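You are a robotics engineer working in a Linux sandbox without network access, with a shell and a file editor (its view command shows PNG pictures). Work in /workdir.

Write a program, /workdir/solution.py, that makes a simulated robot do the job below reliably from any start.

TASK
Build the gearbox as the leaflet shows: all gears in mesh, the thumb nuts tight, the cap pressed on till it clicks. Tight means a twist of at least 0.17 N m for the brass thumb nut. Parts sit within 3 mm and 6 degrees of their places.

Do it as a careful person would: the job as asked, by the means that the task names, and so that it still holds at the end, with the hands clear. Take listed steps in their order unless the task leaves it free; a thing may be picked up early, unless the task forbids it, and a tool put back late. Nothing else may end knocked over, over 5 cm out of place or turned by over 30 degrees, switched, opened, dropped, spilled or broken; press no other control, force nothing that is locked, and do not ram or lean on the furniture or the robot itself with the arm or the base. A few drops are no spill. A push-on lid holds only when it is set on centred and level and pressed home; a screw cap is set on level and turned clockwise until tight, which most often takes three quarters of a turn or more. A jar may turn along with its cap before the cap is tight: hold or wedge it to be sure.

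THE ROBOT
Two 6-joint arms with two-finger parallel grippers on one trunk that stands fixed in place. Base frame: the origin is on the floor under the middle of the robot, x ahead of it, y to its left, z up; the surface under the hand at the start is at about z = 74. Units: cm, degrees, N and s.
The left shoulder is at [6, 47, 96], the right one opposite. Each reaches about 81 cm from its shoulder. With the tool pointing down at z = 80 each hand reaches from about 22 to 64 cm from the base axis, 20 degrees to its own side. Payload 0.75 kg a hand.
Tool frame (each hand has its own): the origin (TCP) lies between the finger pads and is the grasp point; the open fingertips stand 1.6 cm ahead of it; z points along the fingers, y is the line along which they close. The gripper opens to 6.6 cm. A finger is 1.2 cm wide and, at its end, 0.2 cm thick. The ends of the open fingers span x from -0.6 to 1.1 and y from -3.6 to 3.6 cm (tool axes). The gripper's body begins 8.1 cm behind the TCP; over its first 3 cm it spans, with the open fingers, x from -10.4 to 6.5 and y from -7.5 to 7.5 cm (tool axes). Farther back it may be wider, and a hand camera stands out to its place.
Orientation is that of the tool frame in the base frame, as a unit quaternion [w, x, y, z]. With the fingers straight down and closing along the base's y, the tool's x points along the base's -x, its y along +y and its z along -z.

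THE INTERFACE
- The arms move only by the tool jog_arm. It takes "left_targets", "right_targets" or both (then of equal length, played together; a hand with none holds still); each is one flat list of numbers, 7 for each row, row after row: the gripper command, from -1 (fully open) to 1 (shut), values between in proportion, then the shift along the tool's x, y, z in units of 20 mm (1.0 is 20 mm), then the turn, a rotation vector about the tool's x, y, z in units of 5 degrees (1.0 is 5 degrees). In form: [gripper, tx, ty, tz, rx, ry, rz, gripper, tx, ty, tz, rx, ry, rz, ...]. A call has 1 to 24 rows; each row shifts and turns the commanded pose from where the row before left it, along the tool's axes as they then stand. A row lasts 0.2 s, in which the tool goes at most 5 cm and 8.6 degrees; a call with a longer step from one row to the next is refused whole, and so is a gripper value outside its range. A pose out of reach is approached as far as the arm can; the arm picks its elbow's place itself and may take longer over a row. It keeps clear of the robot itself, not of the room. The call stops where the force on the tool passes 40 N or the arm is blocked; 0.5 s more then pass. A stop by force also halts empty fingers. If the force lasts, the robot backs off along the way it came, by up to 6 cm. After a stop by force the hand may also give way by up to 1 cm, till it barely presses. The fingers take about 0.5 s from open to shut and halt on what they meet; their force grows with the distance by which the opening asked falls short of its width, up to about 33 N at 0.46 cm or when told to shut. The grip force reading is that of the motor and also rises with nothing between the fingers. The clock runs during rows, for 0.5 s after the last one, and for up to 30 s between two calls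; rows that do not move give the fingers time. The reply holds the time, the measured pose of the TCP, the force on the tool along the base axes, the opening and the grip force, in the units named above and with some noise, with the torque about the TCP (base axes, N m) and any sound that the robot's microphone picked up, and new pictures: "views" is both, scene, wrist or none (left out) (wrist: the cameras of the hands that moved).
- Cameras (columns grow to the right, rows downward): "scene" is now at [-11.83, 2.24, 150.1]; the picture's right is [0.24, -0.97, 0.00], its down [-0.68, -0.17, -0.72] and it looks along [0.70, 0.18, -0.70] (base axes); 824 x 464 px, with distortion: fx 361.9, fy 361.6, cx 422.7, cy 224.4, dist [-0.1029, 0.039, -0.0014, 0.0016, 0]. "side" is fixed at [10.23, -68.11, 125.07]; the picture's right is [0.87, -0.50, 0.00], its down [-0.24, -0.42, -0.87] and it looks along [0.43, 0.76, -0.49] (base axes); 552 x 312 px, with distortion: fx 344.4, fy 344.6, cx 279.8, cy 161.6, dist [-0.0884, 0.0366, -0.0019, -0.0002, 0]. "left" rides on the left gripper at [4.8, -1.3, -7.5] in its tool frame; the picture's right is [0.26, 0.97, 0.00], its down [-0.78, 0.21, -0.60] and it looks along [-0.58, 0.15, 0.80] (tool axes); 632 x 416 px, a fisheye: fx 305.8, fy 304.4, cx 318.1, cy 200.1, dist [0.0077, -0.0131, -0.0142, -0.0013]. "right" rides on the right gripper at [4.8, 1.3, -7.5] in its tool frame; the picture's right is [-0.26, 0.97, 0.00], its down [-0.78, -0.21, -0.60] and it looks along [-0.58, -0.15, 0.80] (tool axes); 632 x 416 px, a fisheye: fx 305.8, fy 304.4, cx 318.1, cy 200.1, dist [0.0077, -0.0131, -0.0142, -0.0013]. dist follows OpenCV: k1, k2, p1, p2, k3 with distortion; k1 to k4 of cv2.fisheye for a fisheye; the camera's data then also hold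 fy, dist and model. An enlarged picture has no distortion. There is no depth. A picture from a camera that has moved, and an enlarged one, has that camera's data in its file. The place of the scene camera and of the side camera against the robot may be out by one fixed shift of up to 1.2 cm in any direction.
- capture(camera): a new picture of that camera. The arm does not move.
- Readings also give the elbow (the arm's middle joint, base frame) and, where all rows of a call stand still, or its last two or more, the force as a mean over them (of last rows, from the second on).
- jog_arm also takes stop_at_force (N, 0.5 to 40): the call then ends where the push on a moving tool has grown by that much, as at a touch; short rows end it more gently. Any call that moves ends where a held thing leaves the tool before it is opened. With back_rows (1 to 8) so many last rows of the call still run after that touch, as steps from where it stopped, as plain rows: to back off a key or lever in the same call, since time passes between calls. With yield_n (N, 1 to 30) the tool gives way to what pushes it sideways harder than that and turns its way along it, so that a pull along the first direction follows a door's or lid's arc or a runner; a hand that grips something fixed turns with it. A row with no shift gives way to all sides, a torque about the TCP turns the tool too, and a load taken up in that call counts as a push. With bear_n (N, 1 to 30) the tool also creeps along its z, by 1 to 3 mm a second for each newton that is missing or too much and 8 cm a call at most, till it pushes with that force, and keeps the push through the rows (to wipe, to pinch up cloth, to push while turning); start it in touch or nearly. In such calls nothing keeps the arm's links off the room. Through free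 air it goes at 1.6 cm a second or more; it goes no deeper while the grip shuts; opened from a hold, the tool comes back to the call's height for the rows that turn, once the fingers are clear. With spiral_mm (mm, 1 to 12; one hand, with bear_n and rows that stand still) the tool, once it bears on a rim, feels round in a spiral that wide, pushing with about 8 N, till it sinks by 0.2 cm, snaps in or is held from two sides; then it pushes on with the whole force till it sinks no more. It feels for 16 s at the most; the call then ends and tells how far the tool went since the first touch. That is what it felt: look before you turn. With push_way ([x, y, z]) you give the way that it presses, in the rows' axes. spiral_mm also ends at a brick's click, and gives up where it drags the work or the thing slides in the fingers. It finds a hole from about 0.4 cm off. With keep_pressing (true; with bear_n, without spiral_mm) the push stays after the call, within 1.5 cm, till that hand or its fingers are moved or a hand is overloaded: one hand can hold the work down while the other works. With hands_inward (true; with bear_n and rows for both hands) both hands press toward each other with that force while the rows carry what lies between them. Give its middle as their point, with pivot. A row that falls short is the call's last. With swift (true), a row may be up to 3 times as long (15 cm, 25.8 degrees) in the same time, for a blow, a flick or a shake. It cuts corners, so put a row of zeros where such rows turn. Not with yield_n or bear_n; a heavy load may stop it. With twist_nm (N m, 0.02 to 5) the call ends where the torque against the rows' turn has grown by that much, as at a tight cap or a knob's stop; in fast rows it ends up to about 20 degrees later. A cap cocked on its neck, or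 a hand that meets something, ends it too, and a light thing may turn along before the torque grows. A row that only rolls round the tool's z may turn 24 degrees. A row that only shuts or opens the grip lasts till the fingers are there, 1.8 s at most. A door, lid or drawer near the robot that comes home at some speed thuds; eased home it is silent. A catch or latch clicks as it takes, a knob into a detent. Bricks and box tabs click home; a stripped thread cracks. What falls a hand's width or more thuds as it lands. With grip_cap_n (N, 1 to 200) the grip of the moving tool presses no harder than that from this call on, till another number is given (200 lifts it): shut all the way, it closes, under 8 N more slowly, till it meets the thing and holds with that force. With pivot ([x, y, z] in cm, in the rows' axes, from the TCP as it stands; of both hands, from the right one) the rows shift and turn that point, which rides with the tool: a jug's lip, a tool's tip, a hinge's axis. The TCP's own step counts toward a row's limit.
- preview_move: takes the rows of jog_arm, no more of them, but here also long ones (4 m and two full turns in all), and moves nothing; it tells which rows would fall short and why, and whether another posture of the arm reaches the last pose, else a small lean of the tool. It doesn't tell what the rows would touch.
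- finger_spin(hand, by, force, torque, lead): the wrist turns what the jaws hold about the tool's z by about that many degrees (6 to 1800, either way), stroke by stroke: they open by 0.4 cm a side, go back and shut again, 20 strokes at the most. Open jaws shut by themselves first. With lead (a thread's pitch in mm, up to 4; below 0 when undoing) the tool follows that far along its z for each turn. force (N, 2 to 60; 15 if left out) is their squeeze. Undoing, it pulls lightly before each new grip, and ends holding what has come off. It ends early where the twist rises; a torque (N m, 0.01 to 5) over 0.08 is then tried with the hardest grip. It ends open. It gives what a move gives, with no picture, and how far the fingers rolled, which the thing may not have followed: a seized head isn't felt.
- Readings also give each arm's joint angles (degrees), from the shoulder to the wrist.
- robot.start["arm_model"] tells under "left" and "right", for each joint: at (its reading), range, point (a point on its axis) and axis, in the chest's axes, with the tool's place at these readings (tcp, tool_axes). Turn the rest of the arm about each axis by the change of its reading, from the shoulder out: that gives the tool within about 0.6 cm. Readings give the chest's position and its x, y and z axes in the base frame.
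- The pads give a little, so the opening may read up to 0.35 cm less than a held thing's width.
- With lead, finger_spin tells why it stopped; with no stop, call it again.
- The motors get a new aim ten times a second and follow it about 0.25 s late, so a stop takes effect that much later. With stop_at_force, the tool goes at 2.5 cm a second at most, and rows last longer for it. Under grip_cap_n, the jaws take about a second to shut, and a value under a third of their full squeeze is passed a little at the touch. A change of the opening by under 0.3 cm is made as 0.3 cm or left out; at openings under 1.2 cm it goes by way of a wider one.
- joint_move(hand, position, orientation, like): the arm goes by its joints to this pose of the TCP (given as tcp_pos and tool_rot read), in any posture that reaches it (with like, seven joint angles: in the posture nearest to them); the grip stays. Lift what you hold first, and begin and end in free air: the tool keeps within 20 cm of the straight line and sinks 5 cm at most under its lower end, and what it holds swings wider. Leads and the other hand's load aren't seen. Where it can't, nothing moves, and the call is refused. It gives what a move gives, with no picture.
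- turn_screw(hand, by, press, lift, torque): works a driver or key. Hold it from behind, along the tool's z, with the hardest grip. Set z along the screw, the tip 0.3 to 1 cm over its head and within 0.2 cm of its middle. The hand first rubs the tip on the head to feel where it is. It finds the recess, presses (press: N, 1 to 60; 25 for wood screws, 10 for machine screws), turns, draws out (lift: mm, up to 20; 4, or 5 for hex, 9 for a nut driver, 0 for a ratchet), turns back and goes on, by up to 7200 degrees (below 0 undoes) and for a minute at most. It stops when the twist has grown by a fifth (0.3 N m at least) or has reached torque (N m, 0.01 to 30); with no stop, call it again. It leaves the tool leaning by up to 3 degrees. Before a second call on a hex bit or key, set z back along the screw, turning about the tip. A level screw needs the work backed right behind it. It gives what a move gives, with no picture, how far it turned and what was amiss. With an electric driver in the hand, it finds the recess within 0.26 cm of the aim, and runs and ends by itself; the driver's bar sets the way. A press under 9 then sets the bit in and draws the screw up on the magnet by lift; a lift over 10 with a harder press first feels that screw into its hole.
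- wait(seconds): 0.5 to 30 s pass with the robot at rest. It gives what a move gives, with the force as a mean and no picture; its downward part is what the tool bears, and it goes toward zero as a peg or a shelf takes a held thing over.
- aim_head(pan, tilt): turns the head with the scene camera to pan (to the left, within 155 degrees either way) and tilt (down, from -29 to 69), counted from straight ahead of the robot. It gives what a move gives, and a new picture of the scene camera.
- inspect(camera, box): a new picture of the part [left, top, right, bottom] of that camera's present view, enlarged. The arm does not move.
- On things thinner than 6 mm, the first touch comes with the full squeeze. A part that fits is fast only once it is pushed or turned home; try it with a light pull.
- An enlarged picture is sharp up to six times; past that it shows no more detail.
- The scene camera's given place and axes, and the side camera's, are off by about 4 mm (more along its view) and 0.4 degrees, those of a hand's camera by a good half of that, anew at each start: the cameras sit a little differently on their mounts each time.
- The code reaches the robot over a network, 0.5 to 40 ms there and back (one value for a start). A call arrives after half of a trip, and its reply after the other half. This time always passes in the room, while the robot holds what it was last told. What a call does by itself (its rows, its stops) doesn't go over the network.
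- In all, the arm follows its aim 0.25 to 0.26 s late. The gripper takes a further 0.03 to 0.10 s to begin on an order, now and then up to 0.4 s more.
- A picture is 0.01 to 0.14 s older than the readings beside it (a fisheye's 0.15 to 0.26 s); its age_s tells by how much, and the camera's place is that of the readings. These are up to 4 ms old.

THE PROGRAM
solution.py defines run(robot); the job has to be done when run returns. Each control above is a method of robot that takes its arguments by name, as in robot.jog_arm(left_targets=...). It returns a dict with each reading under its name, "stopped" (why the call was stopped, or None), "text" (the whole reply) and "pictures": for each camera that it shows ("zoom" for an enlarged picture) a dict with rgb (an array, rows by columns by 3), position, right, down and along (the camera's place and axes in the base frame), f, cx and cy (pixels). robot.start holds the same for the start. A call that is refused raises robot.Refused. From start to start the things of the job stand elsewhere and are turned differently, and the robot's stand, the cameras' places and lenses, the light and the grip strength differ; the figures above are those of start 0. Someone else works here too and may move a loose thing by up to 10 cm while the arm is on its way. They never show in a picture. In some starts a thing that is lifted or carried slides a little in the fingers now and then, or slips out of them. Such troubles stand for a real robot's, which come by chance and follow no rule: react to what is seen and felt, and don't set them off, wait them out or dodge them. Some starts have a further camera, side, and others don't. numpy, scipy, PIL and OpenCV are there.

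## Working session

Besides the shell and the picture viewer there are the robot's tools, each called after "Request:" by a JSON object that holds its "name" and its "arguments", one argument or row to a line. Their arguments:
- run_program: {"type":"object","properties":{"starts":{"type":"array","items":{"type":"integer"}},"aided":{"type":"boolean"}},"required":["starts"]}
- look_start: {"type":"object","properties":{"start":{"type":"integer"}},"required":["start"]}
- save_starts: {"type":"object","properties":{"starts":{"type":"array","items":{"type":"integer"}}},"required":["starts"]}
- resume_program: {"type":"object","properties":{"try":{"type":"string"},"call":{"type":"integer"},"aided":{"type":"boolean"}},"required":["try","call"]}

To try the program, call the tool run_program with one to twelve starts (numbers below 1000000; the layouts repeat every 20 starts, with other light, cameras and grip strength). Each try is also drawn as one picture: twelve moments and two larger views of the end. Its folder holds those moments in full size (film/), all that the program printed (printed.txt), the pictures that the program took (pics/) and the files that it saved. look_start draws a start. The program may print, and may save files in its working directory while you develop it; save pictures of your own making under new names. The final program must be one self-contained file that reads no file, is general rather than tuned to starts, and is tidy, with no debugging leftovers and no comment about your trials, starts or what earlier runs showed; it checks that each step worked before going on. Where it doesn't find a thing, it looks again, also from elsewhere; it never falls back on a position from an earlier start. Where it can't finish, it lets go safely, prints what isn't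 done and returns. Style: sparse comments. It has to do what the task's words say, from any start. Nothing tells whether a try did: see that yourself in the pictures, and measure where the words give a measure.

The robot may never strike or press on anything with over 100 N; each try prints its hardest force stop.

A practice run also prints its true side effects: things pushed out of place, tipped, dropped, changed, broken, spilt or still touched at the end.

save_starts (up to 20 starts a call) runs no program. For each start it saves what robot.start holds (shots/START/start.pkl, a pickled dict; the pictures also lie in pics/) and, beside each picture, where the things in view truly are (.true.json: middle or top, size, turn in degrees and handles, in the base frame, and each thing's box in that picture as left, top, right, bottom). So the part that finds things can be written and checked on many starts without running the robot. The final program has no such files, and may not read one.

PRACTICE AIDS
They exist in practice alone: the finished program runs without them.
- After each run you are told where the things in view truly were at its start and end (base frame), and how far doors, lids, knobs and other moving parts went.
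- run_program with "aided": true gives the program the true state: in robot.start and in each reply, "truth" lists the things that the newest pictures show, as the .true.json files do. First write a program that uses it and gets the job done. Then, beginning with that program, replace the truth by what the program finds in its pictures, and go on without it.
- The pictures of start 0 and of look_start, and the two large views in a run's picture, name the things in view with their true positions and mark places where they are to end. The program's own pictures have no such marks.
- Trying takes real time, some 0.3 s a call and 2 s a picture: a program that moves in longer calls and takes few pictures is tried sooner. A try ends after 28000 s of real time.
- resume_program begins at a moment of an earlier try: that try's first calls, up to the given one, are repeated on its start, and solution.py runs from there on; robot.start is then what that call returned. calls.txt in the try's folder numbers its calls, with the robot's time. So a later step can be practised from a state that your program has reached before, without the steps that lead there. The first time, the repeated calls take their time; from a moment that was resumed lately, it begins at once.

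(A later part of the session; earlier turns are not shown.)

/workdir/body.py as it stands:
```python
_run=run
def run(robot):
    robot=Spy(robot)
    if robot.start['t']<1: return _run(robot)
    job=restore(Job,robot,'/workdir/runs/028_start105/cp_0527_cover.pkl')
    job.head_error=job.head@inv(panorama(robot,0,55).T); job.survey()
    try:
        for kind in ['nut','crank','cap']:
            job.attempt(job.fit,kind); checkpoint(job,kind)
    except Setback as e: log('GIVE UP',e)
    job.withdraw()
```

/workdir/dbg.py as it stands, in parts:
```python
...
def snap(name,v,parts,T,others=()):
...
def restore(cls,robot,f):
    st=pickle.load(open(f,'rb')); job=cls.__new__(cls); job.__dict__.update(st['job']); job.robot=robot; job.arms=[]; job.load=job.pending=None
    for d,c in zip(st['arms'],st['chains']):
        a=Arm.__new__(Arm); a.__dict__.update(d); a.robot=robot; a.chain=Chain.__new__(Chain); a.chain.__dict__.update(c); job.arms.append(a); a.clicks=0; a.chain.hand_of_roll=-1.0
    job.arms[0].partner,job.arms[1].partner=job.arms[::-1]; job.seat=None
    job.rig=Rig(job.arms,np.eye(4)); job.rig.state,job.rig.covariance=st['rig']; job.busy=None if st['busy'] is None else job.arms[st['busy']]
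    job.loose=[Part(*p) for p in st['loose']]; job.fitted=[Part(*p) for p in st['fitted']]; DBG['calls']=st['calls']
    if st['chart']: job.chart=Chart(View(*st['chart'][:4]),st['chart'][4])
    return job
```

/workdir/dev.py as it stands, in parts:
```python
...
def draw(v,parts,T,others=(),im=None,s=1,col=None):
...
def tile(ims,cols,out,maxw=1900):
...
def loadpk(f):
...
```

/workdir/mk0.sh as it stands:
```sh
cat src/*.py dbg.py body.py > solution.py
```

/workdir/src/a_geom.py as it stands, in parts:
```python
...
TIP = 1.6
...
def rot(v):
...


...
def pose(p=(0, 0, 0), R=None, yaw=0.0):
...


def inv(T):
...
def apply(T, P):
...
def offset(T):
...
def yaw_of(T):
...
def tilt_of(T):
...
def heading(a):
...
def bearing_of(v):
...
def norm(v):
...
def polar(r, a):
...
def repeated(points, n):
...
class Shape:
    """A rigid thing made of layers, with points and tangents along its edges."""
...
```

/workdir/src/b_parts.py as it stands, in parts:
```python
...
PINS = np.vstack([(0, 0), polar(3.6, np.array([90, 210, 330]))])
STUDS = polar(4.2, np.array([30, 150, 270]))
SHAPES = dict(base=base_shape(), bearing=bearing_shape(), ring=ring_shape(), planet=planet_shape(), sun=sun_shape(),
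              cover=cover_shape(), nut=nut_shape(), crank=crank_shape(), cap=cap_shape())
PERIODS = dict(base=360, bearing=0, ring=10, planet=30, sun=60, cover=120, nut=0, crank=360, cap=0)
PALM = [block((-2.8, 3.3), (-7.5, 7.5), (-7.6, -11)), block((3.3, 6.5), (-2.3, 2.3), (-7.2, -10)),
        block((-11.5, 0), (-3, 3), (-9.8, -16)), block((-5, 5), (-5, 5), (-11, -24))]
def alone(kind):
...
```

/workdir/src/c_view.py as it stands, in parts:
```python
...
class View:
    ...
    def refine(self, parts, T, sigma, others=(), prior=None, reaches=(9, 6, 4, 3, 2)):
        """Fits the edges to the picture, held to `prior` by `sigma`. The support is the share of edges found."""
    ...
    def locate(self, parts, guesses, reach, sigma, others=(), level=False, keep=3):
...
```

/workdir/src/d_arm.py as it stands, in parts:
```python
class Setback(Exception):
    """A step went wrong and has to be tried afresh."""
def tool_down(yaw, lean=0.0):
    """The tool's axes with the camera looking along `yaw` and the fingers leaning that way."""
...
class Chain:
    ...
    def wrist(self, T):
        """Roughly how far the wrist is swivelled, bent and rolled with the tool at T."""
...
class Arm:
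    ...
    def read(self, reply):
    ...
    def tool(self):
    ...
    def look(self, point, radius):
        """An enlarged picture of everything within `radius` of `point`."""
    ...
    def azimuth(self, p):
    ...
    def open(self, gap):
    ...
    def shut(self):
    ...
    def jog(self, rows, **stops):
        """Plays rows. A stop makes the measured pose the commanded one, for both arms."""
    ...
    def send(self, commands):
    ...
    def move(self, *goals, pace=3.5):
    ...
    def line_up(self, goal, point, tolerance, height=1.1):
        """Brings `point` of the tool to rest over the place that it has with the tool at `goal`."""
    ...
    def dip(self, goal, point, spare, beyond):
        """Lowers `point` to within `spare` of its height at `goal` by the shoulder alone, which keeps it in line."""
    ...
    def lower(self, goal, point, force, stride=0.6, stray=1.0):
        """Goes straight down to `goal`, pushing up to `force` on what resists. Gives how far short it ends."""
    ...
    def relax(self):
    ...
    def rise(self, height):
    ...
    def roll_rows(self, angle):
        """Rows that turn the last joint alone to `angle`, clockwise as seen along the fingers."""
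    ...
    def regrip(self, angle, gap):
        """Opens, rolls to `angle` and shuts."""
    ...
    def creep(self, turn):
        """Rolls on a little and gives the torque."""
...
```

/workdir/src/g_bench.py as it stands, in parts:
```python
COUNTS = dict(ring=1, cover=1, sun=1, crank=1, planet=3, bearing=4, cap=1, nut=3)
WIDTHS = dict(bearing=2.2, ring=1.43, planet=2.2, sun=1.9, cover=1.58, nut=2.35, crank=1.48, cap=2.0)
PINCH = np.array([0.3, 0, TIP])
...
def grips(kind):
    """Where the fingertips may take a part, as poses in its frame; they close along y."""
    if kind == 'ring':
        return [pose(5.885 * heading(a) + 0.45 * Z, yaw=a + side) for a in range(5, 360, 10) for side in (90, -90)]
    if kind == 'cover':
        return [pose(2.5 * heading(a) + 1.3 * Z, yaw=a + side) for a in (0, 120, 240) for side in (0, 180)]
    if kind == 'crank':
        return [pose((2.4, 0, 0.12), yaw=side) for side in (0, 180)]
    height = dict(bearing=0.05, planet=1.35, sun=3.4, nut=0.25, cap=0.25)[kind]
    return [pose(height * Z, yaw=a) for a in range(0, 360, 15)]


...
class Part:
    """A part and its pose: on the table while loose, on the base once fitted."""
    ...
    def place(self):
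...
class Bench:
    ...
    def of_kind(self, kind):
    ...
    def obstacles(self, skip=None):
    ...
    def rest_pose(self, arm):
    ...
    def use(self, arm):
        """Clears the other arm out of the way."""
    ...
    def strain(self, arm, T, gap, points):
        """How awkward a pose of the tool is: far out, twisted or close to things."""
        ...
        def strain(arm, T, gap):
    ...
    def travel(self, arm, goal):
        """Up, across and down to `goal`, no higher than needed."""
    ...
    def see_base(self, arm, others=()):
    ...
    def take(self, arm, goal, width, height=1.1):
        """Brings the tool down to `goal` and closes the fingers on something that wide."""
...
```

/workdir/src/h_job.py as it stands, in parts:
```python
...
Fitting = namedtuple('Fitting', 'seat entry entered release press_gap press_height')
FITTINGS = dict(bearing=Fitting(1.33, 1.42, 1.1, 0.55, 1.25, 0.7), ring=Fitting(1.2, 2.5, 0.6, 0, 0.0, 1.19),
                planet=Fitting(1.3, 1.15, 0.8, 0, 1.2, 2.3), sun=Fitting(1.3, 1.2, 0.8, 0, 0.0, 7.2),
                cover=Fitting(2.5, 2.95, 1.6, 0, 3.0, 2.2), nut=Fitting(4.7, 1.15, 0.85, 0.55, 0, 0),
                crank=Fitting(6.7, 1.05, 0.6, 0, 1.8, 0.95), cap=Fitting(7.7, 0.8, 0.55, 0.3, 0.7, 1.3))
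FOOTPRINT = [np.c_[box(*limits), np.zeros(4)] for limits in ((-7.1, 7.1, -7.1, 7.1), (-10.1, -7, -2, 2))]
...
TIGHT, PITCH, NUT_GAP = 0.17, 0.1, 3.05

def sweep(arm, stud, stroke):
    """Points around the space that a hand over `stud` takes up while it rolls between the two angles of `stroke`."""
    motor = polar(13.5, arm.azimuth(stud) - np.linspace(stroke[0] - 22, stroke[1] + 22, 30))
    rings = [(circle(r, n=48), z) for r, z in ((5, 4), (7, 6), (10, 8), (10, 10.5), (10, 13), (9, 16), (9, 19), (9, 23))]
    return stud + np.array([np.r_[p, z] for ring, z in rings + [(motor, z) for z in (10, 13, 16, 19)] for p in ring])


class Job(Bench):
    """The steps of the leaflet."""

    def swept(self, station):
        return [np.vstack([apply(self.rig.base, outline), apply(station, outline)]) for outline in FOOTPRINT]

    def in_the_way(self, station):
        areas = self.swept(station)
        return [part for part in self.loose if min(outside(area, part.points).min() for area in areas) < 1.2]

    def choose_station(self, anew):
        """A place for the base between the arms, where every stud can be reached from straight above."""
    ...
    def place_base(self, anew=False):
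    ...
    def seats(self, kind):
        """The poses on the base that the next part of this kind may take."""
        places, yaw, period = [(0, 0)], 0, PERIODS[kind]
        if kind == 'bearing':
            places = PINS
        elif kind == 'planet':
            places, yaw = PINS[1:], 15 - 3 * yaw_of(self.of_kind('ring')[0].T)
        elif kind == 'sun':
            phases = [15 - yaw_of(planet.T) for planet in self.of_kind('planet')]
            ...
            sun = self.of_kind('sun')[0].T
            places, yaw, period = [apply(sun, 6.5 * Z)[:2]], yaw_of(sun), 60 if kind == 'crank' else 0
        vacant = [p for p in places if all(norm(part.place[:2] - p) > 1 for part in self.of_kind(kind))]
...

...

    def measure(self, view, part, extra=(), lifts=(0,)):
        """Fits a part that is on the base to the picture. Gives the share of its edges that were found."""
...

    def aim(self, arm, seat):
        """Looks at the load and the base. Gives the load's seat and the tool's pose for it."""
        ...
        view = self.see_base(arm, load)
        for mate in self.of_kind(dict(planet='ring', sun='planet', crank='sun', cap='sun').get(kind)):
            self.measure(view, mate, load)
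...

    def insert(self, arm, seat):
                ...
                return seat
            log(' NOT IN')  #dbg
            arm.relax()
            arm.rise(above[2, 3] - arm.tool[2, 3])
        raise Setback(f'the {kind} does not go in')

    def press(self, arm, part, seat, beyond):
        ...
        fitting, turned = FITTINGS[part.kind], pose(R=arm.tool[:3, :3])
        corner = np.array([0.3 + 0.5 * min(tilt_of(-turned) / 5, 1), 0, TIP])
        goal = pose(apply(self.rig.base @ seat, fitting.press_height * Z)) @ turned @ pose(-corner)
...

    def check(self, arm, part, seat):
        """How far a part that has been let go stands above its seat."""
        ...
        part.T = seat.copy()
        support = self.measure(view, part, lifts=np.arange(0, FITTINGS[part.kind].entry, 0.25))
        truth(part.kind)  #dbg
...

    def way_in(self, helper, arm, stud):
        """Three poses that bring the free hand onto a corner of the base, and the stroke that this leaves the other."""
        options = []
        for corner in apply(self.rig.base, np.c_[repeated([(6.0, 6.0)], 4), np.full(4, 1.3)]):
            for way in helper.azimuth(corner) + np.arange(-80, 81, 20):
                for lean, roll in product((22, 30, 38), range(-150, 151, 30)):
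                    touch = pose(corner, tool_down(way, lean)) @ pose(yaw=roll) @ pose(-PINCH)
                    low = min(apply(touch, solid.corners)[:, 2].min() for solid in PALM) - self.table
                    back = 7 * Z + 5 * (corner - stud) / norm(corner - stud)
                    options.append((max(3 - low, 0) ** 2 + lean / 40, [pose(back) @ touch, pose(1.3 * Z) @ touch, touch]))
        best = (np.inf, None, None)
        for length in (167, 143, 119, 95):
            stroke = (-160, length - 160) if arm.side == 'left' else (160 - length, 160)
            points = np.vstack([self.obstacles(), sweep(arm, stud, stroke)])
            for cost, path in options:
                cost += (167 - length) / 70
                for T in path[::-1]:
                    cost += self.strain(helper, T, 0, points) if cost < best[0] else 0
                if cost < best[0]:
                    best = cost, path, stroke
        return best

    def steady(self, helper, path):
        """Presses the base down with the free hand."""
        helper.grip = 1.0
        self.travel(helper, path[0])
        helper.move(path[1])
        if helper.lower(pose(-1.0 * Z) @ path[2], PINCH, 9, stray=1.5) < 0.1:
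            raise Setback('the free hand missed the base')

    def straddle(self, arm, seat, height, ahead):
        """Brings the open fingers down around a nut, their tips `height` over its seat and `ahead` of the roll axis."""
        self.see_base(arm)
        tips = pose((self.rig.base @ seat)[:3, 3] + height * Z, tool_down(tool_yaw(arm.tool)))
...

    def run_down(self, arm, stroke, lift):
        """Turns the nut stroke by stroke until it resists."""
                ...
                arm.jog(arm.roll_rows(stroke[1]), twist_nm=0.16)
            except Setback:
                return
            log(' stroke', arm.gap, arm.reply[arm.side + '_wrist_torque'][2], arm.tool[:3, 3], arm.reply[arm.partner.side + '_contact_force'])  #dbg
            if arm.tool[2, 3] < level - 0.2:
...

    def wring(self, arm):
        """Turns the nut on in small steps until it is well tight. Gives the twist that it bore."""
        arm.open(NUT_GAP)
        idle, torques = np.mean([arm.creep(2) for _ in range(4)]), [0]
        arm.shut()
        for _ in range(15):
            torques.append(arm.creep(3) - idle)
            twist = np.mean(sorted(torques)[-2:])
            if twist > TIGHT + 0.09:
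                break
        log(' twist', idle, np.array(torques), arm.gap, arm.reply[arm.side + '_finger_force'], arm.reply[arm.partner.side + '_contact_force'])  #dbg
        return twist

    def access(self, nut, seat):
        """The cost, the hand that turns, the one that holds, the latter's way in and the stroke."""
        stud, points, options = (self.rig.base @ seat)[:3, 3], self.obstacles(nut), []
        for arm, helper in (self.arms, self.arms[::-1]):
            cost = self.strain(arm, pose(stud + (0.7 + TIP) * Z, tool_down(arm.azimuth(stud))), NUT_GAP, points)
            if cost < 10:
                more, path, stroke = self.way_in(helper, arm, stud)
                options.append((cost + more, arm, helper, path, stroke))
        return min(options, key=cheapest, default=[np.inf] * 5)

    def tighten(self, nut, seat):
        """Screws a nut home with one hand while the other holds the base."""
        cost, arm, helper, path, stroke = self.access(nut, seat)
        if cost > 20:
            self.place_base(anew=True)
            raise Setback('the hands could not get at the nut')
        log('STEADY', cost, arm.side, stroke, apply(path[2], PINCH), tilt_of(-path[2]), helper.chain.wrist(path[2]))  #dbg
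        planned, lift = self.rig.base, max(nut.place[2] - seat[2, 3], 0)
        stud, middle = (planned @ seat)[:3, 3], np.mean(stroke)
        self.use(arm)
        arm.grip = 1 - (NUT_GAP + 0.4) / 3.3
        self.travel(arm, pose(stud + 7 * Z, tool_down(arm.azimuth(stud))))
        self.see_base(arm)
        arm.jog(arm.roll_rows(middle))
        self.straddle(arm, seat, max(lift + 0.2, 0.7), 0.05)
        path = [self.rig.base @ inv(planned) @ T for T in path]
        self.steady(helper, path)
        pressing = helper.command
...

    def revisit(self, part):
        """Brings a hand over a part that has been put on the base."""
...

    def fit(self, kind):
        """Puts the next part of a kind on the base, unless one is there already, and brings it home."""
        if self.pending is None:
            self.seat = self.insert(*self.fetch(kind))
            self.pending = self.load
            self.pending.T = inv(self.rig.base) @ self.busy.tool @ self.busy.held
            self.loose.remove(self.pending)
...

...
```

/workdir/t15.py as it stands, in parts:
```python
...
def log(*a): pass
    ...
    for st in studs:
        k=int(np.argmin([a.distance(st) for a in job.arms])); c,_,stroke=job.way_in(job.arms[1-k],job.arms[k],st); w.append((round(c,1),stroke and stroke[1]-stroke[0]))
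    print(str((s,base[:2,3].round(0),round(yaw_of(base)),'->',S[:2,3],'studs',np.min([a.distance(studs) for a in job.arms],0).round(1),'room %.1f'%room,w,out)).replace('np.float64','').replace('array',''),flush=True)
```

View /workdir/v/m.png

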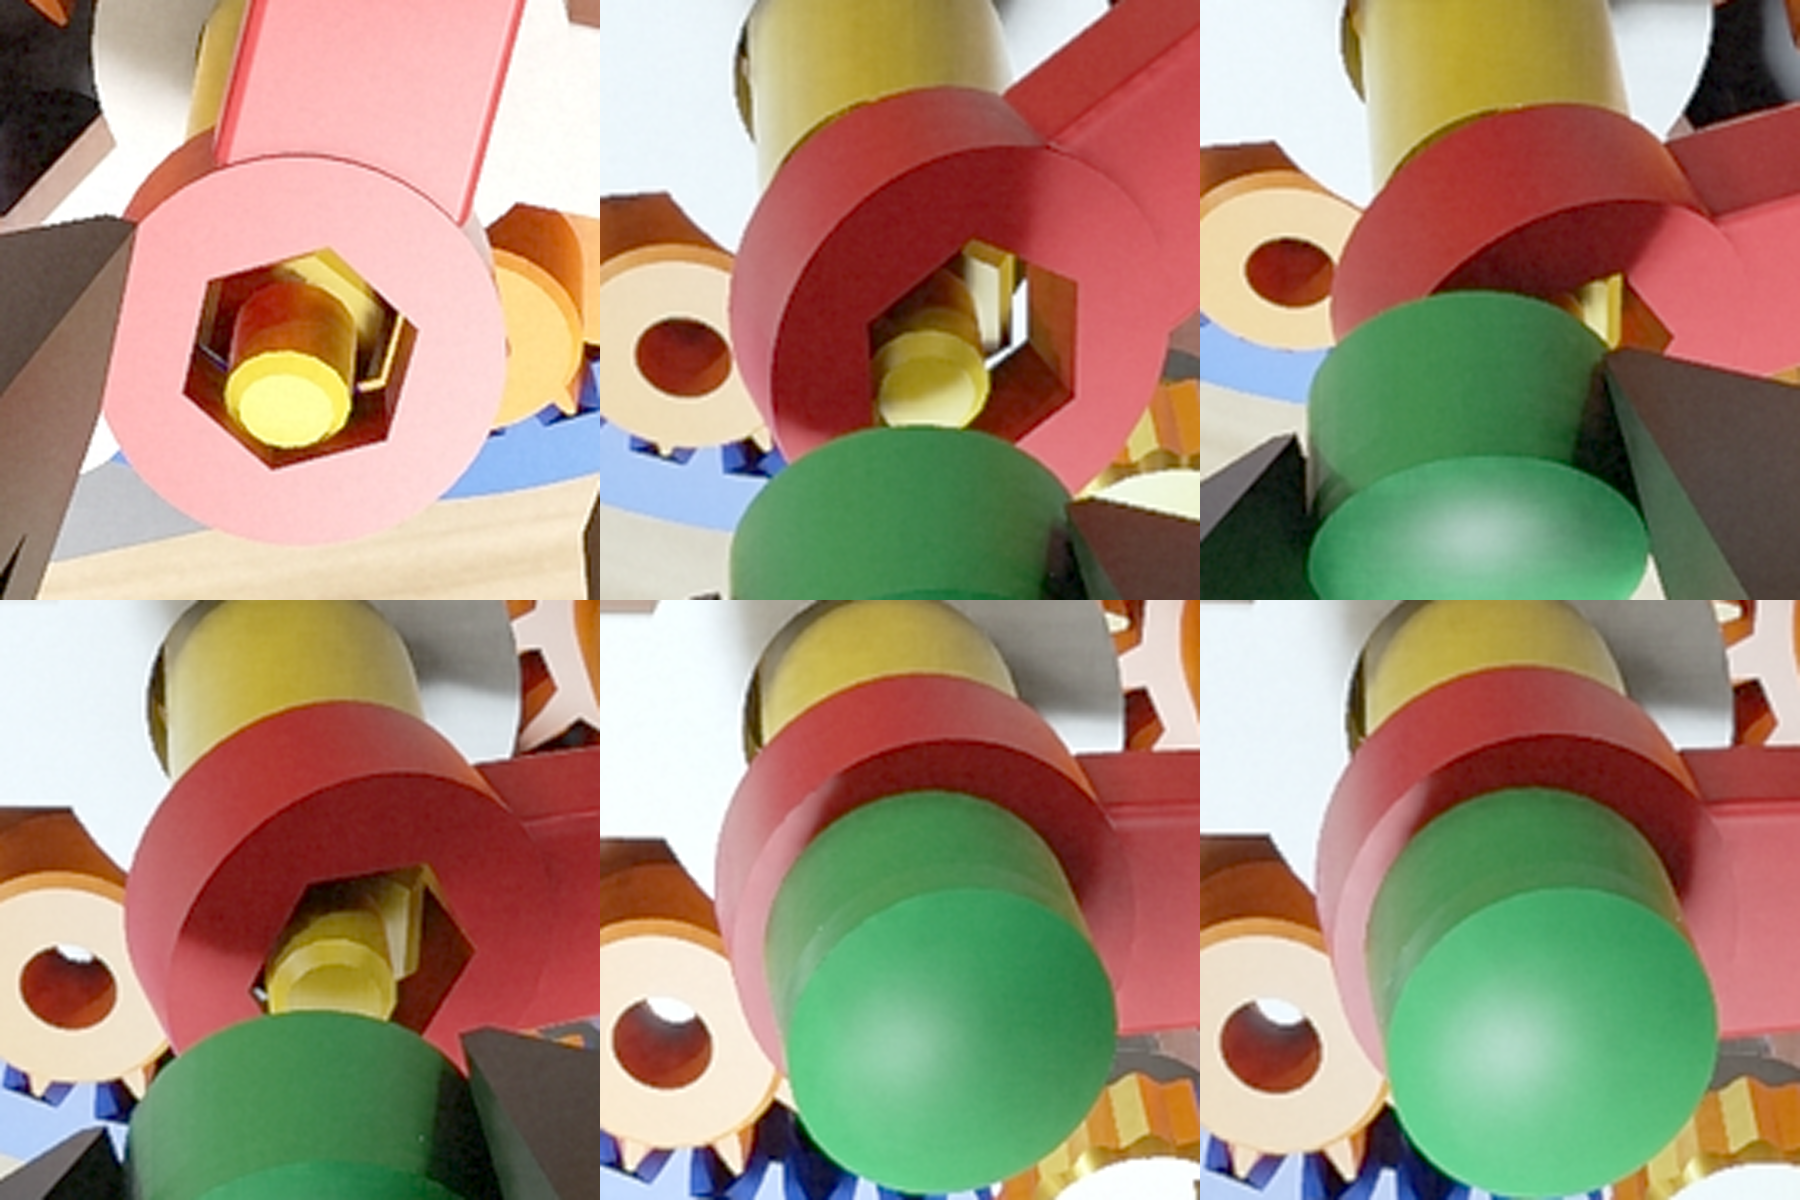

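```bash
cd /workdir; cat > t22.py <<'E'
exec(open('dev.py').read())
ims=[]
for f in ('0829','0843','0857','0874','0892','0936','0950'):
    v,B=loadpk('runs/036_start105/s/'+f+'_base.pk'); seat=pose((B@pose(6.7*Z))[:3,3])
    gs=[seat@pose(l*Z,rot(Z*a)@rot(Y*t)) for l in (0,.3,.6,.9) for t in (0,7,14,21) for a in range(116,160,6)]
    fits=sorted([v.refine(alone('crank'),T,[0.15,0.15,0.5,4,4,5]) for T in gs],key=lambda f:-f.support)
    for k in fits[:2]: print(f,round(k.support,2),(k.T[:3,3]-seat[:3,3]),round(yaw_of(k.T)),round(tilt_of(k.T)))
    if f in('0829','0936','0950'): ims.append(draw(v,alone('crank'),fits[0].T))
tile(ims,3,'v/m.png')
E
python3 t22.py; cat shots/5/pics/*scene*.true.json | python3 -c "
import json,sys
d=json.load(sys.stdin)
for t in (d if isinstance(d,list) else d.get('things',d)):
    if any(k in t['name'] for k in ('sun','crank','cap','planet')): print(t)
" | cut -c1-400
```

```text
0829 0.56 [-0.13  0.05  0.97] 152 19
0829 0.32 [0.   0.09 0.67] 151 17
0843 0.39 [-0.02  0.1   0.76] 148 21
0843 0.33 [-0.07  0.04  0.93] 146 22
0857 0.38 [-0.04  0.05  0.98] 141 24
0857 0.29 [0.01 0.01 0.02] 146 13
0874 0.56 [-0.01  0.1   0.84] 126 24
0874 0.24 [-0.08  0.1   0.95] 134 22
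0892 0.47 [-0.02  0.01  0.66] 123 18
0892 0.46 [-0.04 -0.    0.7 ] 123 19
0936 0.47 [0.03 0.05 0.68] 124 19
0936 0.46 [-0.01  0.01  0.81] 124 19
0950 0.39 [0.01 0.03 0.48] 123 12
0950 0.38 [0.01 0.04 0.49] 123 13
{'name': 'planet gear', 'centre': [27.1, 32.9, 75.1], 'size': [4.1, 4.1, 2.3], 'yaw': -46.0, 'tilt': 0, 'foot_top_z': [74.0, 76.3], 'box': [268, 234, 289, 253]}
{'name': 'planet gear', 'centre': [26.5, 25.7, 75.1], 'size': [4.1, 4.1, 2.3], 'yaw': -102.0, 'tilt': 0, 'foot_top_z': [74.0, 76.3], 'box': [300, 238, 321, 257]}
{'name': 'planet gear', 'centre': [26.7, 18.5, 75.1], 'size': [4.1, 4.1, 2.3], 'yaw': -90.0, 'tilt': 0, 'foot_top_z': [74.0, 76.3], 'box': [334, 238, 354, 257]}
{'name': 'sun gear', 'centre': [35.4, 31.1, 77.6], 'size': [4.1, 4.1, 7.2], 'yaw': 40.0, 'tilt': 0, 'foot_top_z': [74.0, 81.2], 'box': [284, 194, 304, 222]}
{'name': 'hand crank', 'centre': [34.3, 17.7, 75.7], 'size': [7.1, 2.6, 3.3], 'yaw': -92.0, 'tilt': 0, 'foot_top_z': [74.0, 77.3], 'box': [336, 210, 368, 223]}
{'name': 'shaft cap', 'centre': [54.3, -9.7, 74.7], 'size': [2.0, 2.0, 1.4], 'yaw': 152.0, 'tilt': 0, 'foot_top_z': [74.0, 75.4], 'box': [468, 148, 476, 158]}
```

View /workdir/v/m.png

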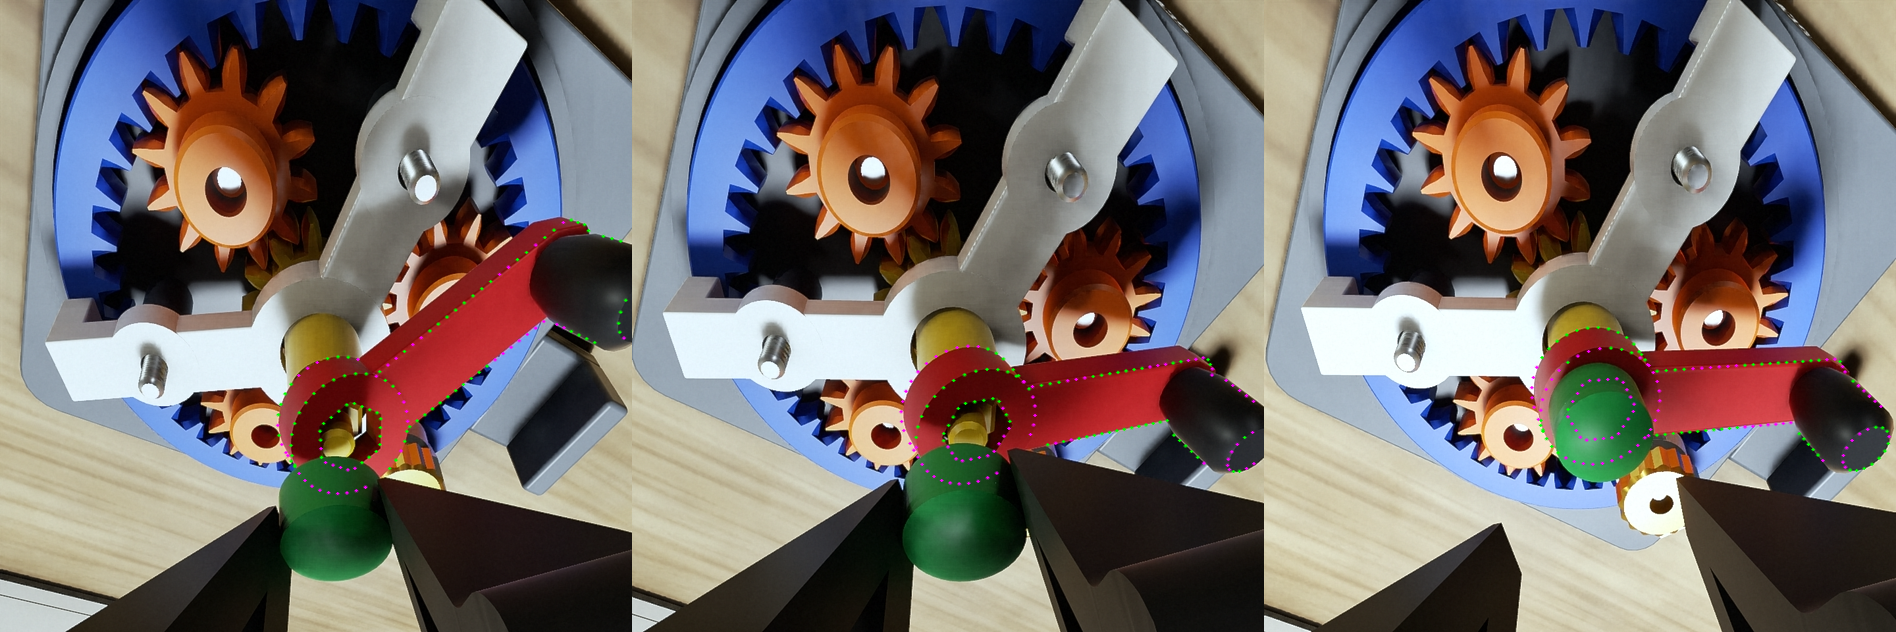

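```bash
cd /workdir
python3 - <<'E'
p='src/h_job.py'; s=open(p).read()
def rep(a,b,n=1):
    global s
    assert s.count(a)>=1,a
    s=s.replace(a,b)
# way_in / steady
a=s.index("    def way_in(self"); b=s.index("    def straddle(self")
s=s[:a]+'''    def way_in(self, helper, arm, stud):
        """How the free hand gets onto the ring: the cost, a pose outside, the pose there and the stroke left to the other."""
        options = []
        for spot in apply(self.rig.base, np.c_[repeated(polar(5.95, np.array([60, 90, 120])), 3), np.full(9, 2.4)]):
            for way in helper.azimuth(spot) + np.arange(-80, 81, 20) if norm(spot - stud) > 8 else []:
                for lean, roll in product((22, 30, 38, 46), range(-150, 151, 30)):
                    touch = pose(spot, tool_down(way, lean)) @ pose(yaw=roll)
                    touch = touch @ pose(-leading_corner(touch))
                    low = min(apply(touch, solid.corners)[:, 2].min() for solid in PALM) - self.table
                    back = pose(7 * Z + 5 * (spot - stud) / norm(spot - stud)) @ touch
                    options.append((max(3 - low, 0) ** 2 + lean / 40, back, touch))
        best = (np.inf, None, None, None)
        for length in (167, 143, 119, 95):
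            stroke = (-160, length - 160) if arm.side == 'left' else (160 - length, 160)
            points = np.vstack([self.obstacles(), sweep(arm, stud, stroke)])
            for cost, back, touch in options:
                cost += (167 - length) / 70
                for T in (pose(0.5 * Z) @ touch, pose(2 * Z) @ touch, back):
                    cost += self.strain(helper, T, 0, points) if cost < best[0] else 0
                if cost < best[0]:
                    best = cost, back, touch, stroke
        return best

    def steady(self, helper, back, touch):
        """Holds the base down with the free hand."""
        helper.grip, corner = 1.0, leading_corner(touch)
        self.travel(helper, back)
        helper.line_up(touch, corner, 0.12, 0.7)
        helper.dip(touch, corner, 0.15, 0)
        if helper.lower(pose(-0.6 * Z) @ touch, corner, 9, 0.3) < 0.1:
            raise Setback('the free hand missed the ring')

'''+s[b:]
a=s.index("    def straddle(self"); b=s.index("    def run_down(self")
s=s[:a]+s[b:]
rep('''            except Setback:
                return
''','''            except Setback as stop:
                if 'torque' in str(stop):
                    return
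                raise
''')
a=s.index("    def wring(self"); b=s.index("    def revisit(self")
s=s[:a]+'''    def wring(self, arm):
        """Turns the nut on in small steps until it is well tight. Gives the twist that it bore."""
        idle, torques = np.mean([arm.creep(2) for _ in range(4)]), [0]
        arm.shut()
        for _ in range(15):
            torques.append(arm.creep(3) - idle)
            twist = np.mean(sorted(torques)[-2:])
            if twist > TIGHT + 0.09:
                break
        log(' twist', idle, np.array(torques), arm.gap, arm.reply[arm.side + '_finger_force'], arm.tool[:3, 3], arm.reply[arm.partner.side + '_contact_force'])  #dbg
        arm.open(NUT_GAP)
        return twist

    def access(self, nut, seat):
        """The cost, the hand that turns, the one that holds, the latter's two poses and the stroke."""
        stud, points, options = (self.rig.base @ seat)[:3, 3], self.obstacles(nut), []
        for arm, helper in (self.arms, self.arms[::-1]):
            cost = self.strain(arm, pose(stud + (0.7 + TIP) * Z, tool_down(arm.azimuth(stud))), NUT_GAP, points)
            if cost < 10:
                more, *way = self.way_in(helper, arm, stud)
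                options.append((cost + more, arm, helper, *way))
        return min(options, key=cheapest, default=[np.inf] * 6)

    def tighten(self, nut, seat):
        """Screws a nut home with one hand while the other holds the base."""
        cost, arm, helper, back, touch, stroke = self.access(nut, seat)
        if cost > 22:
            self.place_base(anew=True)
            raise Setback('the hands could not get at the nut')
        log('STEADY', cost, arm.side, stroke, apply(touch, PINCH), tilt_of(-touch), helper.chain.wrist(touch))  #dbg
        planned, lift = self.rig.base, max(nut.place[2] - seat[2, 3], 0)
        stud = (planned @ seat)[:3, 3]
        around = pose(stud + (max(lift + 0.2, 0.7) + TIP) * Z, tool_down(arm.azimuth(stud))) @ pose(-0.1 * X)
        self.use(arm)
        arm.grip = 1 - (NUT_GAP + 0.5) / 3.3
        self.travel(arm, pose(4.5 * Z) @ around)
        self.see_base(arm)
        moved = self.rig.base @ inv(planned)
        self.take(arm, moved @ around, WIDTHS['nut'], 1.6)
        arm.relax()
        arm.regrip(np.mean(stroke), NUT_GAP)
        self.steady(helper, moved @ back, moved @ touch)
        pressing = helper.command
        for _ in range(3):
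            if lift > 0.05:
                self.run_down(arm, stroke, lift)
            arm.open(NUT_GAP)
            helper.send([pressing])
            arm.jog(arm.roll_rows(np.mean(stroke) - 30))
            twist, lift = self.wring(arm), max(lift, 0.1)
            if twist > TIGHT + 0.04:
                break
        helper.relax()
        helper.move(pose(1.5 * Z) @ helper.tool, moved @ back)
        self.travel(helper, self.rest_pose(helper))
        arm.rise(4.5)
        arm.jog(arm.roll_rows(0))
        if self.check(arm, nut, seat) > 0.15 or twist < TIGHT + 0.04:
            raise Setback('the nut is not tight')
        print(f'nut tightened to {twist:.2f} N m')

'''+s[b:]
rep('''def sweep(arm''','''def leading_corner(T):
    """The point of the fingertips that touches first when the tool comes down at the pose T."""
    return PINCH - 0.5 * X * np.clip(T[2, 0] / 0.09, -1, 1)


def sweep(arm''')
rep("corner = np.array([0.3 + 0.5 * min(tilt_of(-turned) / 5, 1), 0, TIP])","corner = leading_corner(turned)")
# measure / check
a=s.index("    def measure(self"); b=s.index("    def aim(self")
s=s[:a]+'''    def measure(self, view, part, extra=(), lifts=()):
        """Fits a part that is on the base, perhaps lifted or cocked, to the picture. Gives the share of its edges found."""
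        base, period = self.rig.base, PERIODS[part.kind]
        others = [(shape, base @ T) for shape, T in self.assembly if T is not part.T] + list(extra)

        def best(guesses, *sigma):
            fits = [view.refine(alone(part.kind), T, sigma + (5 if period else 0.01,), others) for T in guesses]
            return max(fits, key=lambda fit: fit.support)

        raised = [base @ pose(lift * Z) @ part.T for lift in lifts or [0]]
        turned = [pose(yaw=a) for a in (np.linspace(-1, 1, 5) * min(period / 3, 8) if period else [0])]
        fit = best([T @ turn for T in raised for turn in turned], 0.05, 0.05, 0.5 if lifts else 0.03, 1.5, 1.5)
        if lifts and fit.support < 0.5:
            cocked = [pose(R=rot(tilt * heading(a))) for tilt in (7, 16) for a in range(0, 360, 60)]
            other = best([T @ tilt for T in raised[1:] for tilt in cocked], 0.08, 0.08, 0.5, 4, 4)
            fit = other if other.support > fit.support + 0.04 else fit
        log(' measure', part.kind, fit.support, offset(inv(base @ part.T) @ fit.T))  #dbg
        snap('m' + part.kind, view, alone(part.kind), fit.T, others)  #dbg
        if fit.support > 0.35:
            part.T = inv(base) @ fit.T
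        return fit.support

    def see_shaft(self):
        """Measures where the top of the sun's shaft is and how its hexagon is turned."""
        sun, = self.of_kind('sun')
        self.revisit(sun)
        self.see_base(self.busy)
        T = self.rig.base @ sun.T
        view = self.busy.look(apply(T, 6.3 * Z), 2.0)
        guesses = [T @ pose(5.4 * Z, yaw=a) for a in range(0, 60, 5)]
        fit = view.locate([(SHAFT, pose(-5.4 * Z))], guesses, 0.4, [0.1, 0.1, 0.03, 0.5, 0.5, 5], level=True, keep=6)
        log(' shaft', fit.support, offset(inv(guesses[0]) @ fit.T))  #dbg
        snap('shaft', view, [(SHAFT, pose(-5.4 * Z))], fit.T)  #dbg
        if fit.support > 0.4:
            sun.T = inv(self.rig.base) @ fit.T @ pose(-5.4 * Z)

'''+s[b:]
rep("lifts=np.arange(0, FITTINGS[part.kind].entry, 0.25))","lifts=list(np.arange(0, FITTINGS[part.kind].entry, 0.25)))")
rep("dict(planet='ring', sun='planet', crank='sun', cap='sun')","dict(planet='ring', sun='planet')")
rep("yaw_of(sun), 60 if kind == 'crank' else 0","yaw_of(sun) + self.phase, 60 if kind == 'crank' else 0")
rep('''            log(' NOT IN')  #dbg
''','''            log(' NOT IN')  #dbg
            self.phase += 20 * (kind == 'crank')
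''')
rep('''        if self.pending is None:
            self.seat''','''        if self.pending is None:
            if kind == 'crank':
                self.see_shaft()
            self.seat''')
rep('''    """The steps of the leaflet."""
''','''    """The steps of the leaflet."""
    phase = 30
''')
rep("crank=Fitting(6.7, 1.05, 0.6, 0, 1.8, 0.95)","crank=Fitting(6.7, 1.05, 0.45, 0, 1.8, 0.95)")
open(p,'w').write(s)
p='src/b_parts.py'; s=open(p).read()
rep("PERIODS = dict","SHAFT = Shape(0.06, *SHAPES['sun'].layers[3:])\nPERIODS = dict")
open(p,'w').write(s)
p='src/g_bench.py'; s=open(p).read()
rep("[pose((2.4, 0, 0.12), yaw=side) for side in (0, 180)]","[pose(0.15 * Z, yaw=side + a) for side in (0, 180) for a in (0, 15, -15)]")
rep("crank=1.48","crank=2.6")
open(p,'w').write(s)
s=open('t15.py').read()
rep("c,_,stroke=job.way_in(job.arms[1-k],job.arms[k],st); w.append((round(c,1),stroke and stroke[1]-stroke[0]))","t=time.time(); c,_,T,stroke=job.way_in(job.arms[1-k],job.arms[k],st); w.append((round(c,1),stroke and stroke[1]-stroke[0],round(tilt_of(-T)),round(time.time()-t)))")
rep("; w=[]","; w=[]; job.fitted=[Part('ring',pose(1.2*Z)),Part('sun',pose(1.3*Z)),Part('cover',pose(2.5*Z,yaw=30))]+[Part('planet',pose(np.r_[p,1.3])) for p in PINS[1:]]+[Part('nut',pose(np.r_[p,4.7])) for p in STUDS]")
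rep(",w,out))",",w))")
open('t15.py','w').write(s)
E
(python3 t15.py 108 111 102 103 106 > v/t15a.txt 2>&1 &) ; timeout 560 python3 t15.py 118 100 116 105 115 > v/t15b.txt 2>&1; sleep 5; cat v/t15a.txt v/t15b.txt | cut -c1-300
```

```text
(108, ([58.,  1.]), -82, '->', ([39.,  5.]), 'studs', ([57.6, 51.4, 51.5]), 'room 1.0', [((8.2), 167, 46, 3), ((3.2), 143, 46, 3), ((24.4), 95, 46, 3)])
(111, ([57., -2.]), -94, '->', ([39.,  0.]), 'studs', ([55.5, 56.1, 54.8]), 'room 3.9', [((4.2), 143, 46, 3), ((4.2), 119, 46, 3), ((9.1), 95, 46, 3)])
(102, ([51.,  3.]), -90, '->', ([41.,  0.]), 'studs', ([57.1, 57. , 56.2]), 'room 1.1', [((3.4), 143, 38, 3), ((3.3), 143, 38, 3), ((17.3), 95, 46, 4)])
(103, ([53.,  1.]), -89, '->', ([37.,  3.]), 'studs', ([57.1, 52.1, 51.6]), 'room 0.8', [((3.8), 143, 38, 3), ((3.9), 119, 46, 3), ((10.0), 95, 46, 3)])
(106, ([ 52., -10.]), -95, '->', ([36., -2.]), 'studs', ([52. , 55.9, 52.2]), 'room 4.9', [((3.9), 143, 38, 3), ((4.8), 119, 46, 3), ((18.7), 95, 46, 3)])
[[63.0, 10.0, 75.0], [63.0, 12.0, 75.0], [63.0, 14.0, 75.0]] [[32.2, -7.5, 74.4], [31.5, -5.9, 74.4], [29.9, -5.2, 74.4], [28.3, -5.9, 74.4], [27.6, -7.5, 74.4], [28.3, -9.1, 74.4], [29.9, -9.8, 74.4], [31.5, -9.1, 74.4]] 0.6295571327209473
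(118, ([53.,  1.]), -2, '->', ([40.,  2.]), 'studs', ([57.2, 52.5, 56.1]), 'room 0.6', [((3.1), 167, 46, 3), ((3.3), 119, 46, 3), ((3.0), 143, 46, 3)])
(100, ([52.,  2.]), -104, '->', ([38.,  2.]), 'studs', ([55.9, 54.6, 52.1]), 'room 0.9', [((3.6), 143, 38, 3), ((5.0), 167, 46, 3), ((3.9), 95, 46, 3)])
(116, ([53.,  2.]), -92, '->', ([41.,  1.]), 'studs', ([57.7, 56.5, 55.2]), 'room 0.9', [((4.2), 143, 46, 3), ((3.6), 143, 38, 3), ((15.1), 95, 46, 3)])
(105, ([47.,  3.]), -79, '->', ([39.,  1.]), 'studs', ([57.3, 54.3, 55. ]), 'room 0.7', [((7.0), 167, 46, 3), ((3.2), 143, 46, 3), ((21.6), 95, 46, 4)])
(115, ([54., -9.]), -82, '->', ([35., -2.]), 'studs', ([52.3, 54.5, 50.9]), 'room 4.0', [((10.4), 167, 38, 3), ((3.5), 143, 46, 3), ((4.4), 95, 46, 3)])
```

```bash
cd /workdir; python3 - <<'E'
p='src/h_job.py'; s=open(p).read()
s=s.replace("np.c_[repeated(polar(5.95, np.array([60, 90, 120])), 3), np.full(9, 2.4)]","np.c_[repeated(polar(5.95, np.array([60, 80, 100, 120])), 3), np.full(12, 2.4)]").replace("if norm(spot - stud) > 8 else","if norm(spot - stud) > 6.5 else").replace("product((22, 30, 38, 46)","product((30, 38, 46, 54)").replace("np.arange(-80, 81, 20) if","np.arange(-75, 76, 15) if")
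open(p,'w').write(s)
s=open('t15.py').read()
s=s.replace("round(time.time()-t)))","round(bearing_of(apply(inv(job.rig.base),apply(T,PINCH)))),round(time.time()-t)))")
open('t15.py','w').write(s)
E
(python3 t15.py 108 111 102 103 106 > v/t15a.txt 2>&1 &) ; timeout 560 python3 t15.py 100 116 105 115 119 > v/t15b.txt 2>&1; sleep 8; cat v/t15a.txt v/t15b.txt | cut -c1-300
```

```text
(108, ([58.,  1.]), -82, '->', ([39.,  5.]), 'studs', ([57.6, 51.4, 51.5]), 'room 1.0', [((5.6), 167, 54, -58, 6), ((3.1), 143, 38, -3, 6), ((5.6), 95, 54, 2, 7)])
(111, ([57., -2.]), -94, '->', ([39.,  0.]), 'studs', ([55.5, 56.1, 54.8]), 'room 3.9', [((3.7), 143, 38, -177, 6), ((3.6), 167, 46, 0, 6), ((5.9), 95, 54, 1, 6)])
(102, ([51.,  3.]), -90, '->', ([41.,  0.]), 'studs', ([57.1, 57. , 56.2]), 'room 1.1', [((3.4), 167, 38, -157, 6), ((3.3), 167, 46, 0, 6), ((5.6), 119, 54, -178, 7)])
(103, ([53.,  1.]), -89, '->', ([37.,  3.]), 'studs', ([57.1, 52.1, 51.6]), 'room 0.8', [((4.2), 119, 46, 177, 5), ((3.6), 167, 46, 0, 6), ((5.6), 95, 54, 1, 6)])
(106, ([ 52., -10.]), -95, '->', ([36., -2.]), 'studs', ([52. , 55.9, 52.2]), 'room 4.9', [((3.7), 167, 46, -160, 6), ((4.8), 119, 46, 3, 5), ((5.6), 95, 54, 179, 7)])
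(100, ([52.,  2.]), -104, '->', ([38.,  2.]), 'studs', ([55.9, 54.6, 52.1]), 'room 0.9', [((3.4), 143, 38, -157, 6), ((4.1), 167, 46, -22, 7), ((3.9), 95, 46, 57, 7)])
(116, ([53.,  2.]), -92, '->', ([41.,  1.]), 'studs', ([57.7, 56.5, 55.2]), 'room 0.9', [((3.4), 167, 38, -157, 6), ((3.3), 167, 46, 0, 6), ((5.6), 95, 54, 1, 7)])
(105, ([47.,  3.]), -79, '->', ([39.,  1.]), 'studs', ([57.3, 54.3, 55. ]), 'room 0.7', [((4.3), 143, 38, -177, 6), ((3.2), 143, 46, 0, 6), ((6.6), 95, 54, 0, 7)])
(115, ([54., -9.]), -82, '->', ([35., -2.]), 'studs', ([52.3, 54.5, 50.9]), 'room 4.0', [((4.7), 167, 46, 180, 6), ((3.4), 143, 38, -3, 6), ((4.4), 95, 46, 123, 7)])
(119, ([55., -5.]), -90, '->', ([40.,  0.]), 'studs', ([56.4, 56.4, 55.6]), 'room 2.2', [((3.4), 167, 38, -157, 6), ((3.3), 167, 46, 0, 6), ((5.6), 95, 54, 1, 7)])
```

```bash
cd /workdir; sed -i 's/job.seat=None$/job.seat=None/' dbg.py; sh mk0.sh; python3 -c "import ast;ast.parse(open('solution.py').read())"; cat > lg.sh <<'E'
#!/bin/sh
# lg.sh run [from] [to]
awk -v a=${2:-0} -v b=${3:-99999} '$1>=a && $1<=b' runs/$1*/log.txt | grep -v -E "^[0-9]+ [0-9]+  +(line|travel)" | cut -c1-200
E
chmod +x lg.sh
```

```text
(no output)
```

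Request:
{"name": "resume_program", "arguments": {
  "try": "028_start105",
  "call": 527,
  "aided": true
}}

```text
start 105: the program ran to its end; ended at 1242 s after 540 calls; force stops 5, the hardest at 40 N; side effects: none; picture: runs/037_start105/film.png
truly, at the start (base frame, cm): gearbox base middle [46.5, 4.8, 76.9], turned -79.0 degrees; skate bearing middle [28.3, 2.7, 75.5], turned -100.0 degrees; skate bearing middle [27.3, -2.6, 75.5], turned -100.0 degrees; skate bearing middle [26.4, -7.9, 75.5], turned -100.0 degrees; skate bearing middle [25.4, -13.2, 75.5], turned -100.0 degrees; ring gear middle [49.1, 29.8, 74.6], turned 5.0 degrees; planet gear middle [27.0, 32.9, 75.1], turned -46.0 degrees; planet gear middle [26.5, 25.7, 75.1], turned -102.0 degrees; planet gear middle [26.7, 18.5, 75.1], turned -90.0 degrees; sun gear middle [35.4, 31.1, 77.6], turned 40.0 degrees; three-armed cover middle [43.0, -15.1, 75.1], turned 26.0 degrees; hand crank middle [34.3, 17.7, 75.7], turned -92.0 degrees; brass thumb nut middle [52.5, 18.7, 74.8], turned -65.0 degrees; brass thumb nut middle [28.8, 9.0, 74.8], turned 90.0 degrees; brass thumb nut middle [34.0, 10.5, 74.8], turned -117.0 degrees; shaft cap middle [54.3, -9.7, 74.7], turned 152.0 degrees
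truly, at the end (base frame, cm): gearbox base middle [40.8, 1.3, 76.9], turned -85.0 degrees; skate bearing middle [39.5, -3.4, 75.7], turned -154.0 degrees; ring gear middle [41.0, -0.1, 75.8], turned -85.0 degrees; planet gear middle [39.5, -3.4, 76.5], turned -12.0 degrees; planet gear middle [44.6, 0.2, 76.5], turned -71.0 degrees; planet gear middle [38.9, 2.8, 76.5], turned -162.0 degrees; sun gear middle [41.1, -0.2, 78.9], turned 8.0 degrees; three-armed cover middle [41.8, -1.2, 77.6], turned 36.0 degrees; hand crank middle [42.6, -2.1, 82.2], turned -51.0 degrees; brass thumb nut middle [52.5, 18.7, 74.8], turned -65.0 degrees; brass thumb nut middle [28.8, 9.0, 74.8], turned 90.0 degrees; brass thumb nut middle [42.7, 3.7, 79.5], turned -161.0 degrees; shaft cap middle [41.2, -0.3, 82.4], turned -171.0 degrees; burnt nozzle middle [30.0, 40.5, 76.4], turned -90.0 degrees; steel thumb nut middle [41.5, 45.9, 82.6], turned -90.0 degrees; nozzle stand middle [30.0, 40.5, 75.2], turned -90.0 degrees
setback: stopped in row 6 (left hand): the held thing left the tool; the commanded pose is now the measured one
nut tightened to 0.27 N m
setback: the cap is not on its seat
setback: the cap is not on its seat
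setback: the cap does not go home
```

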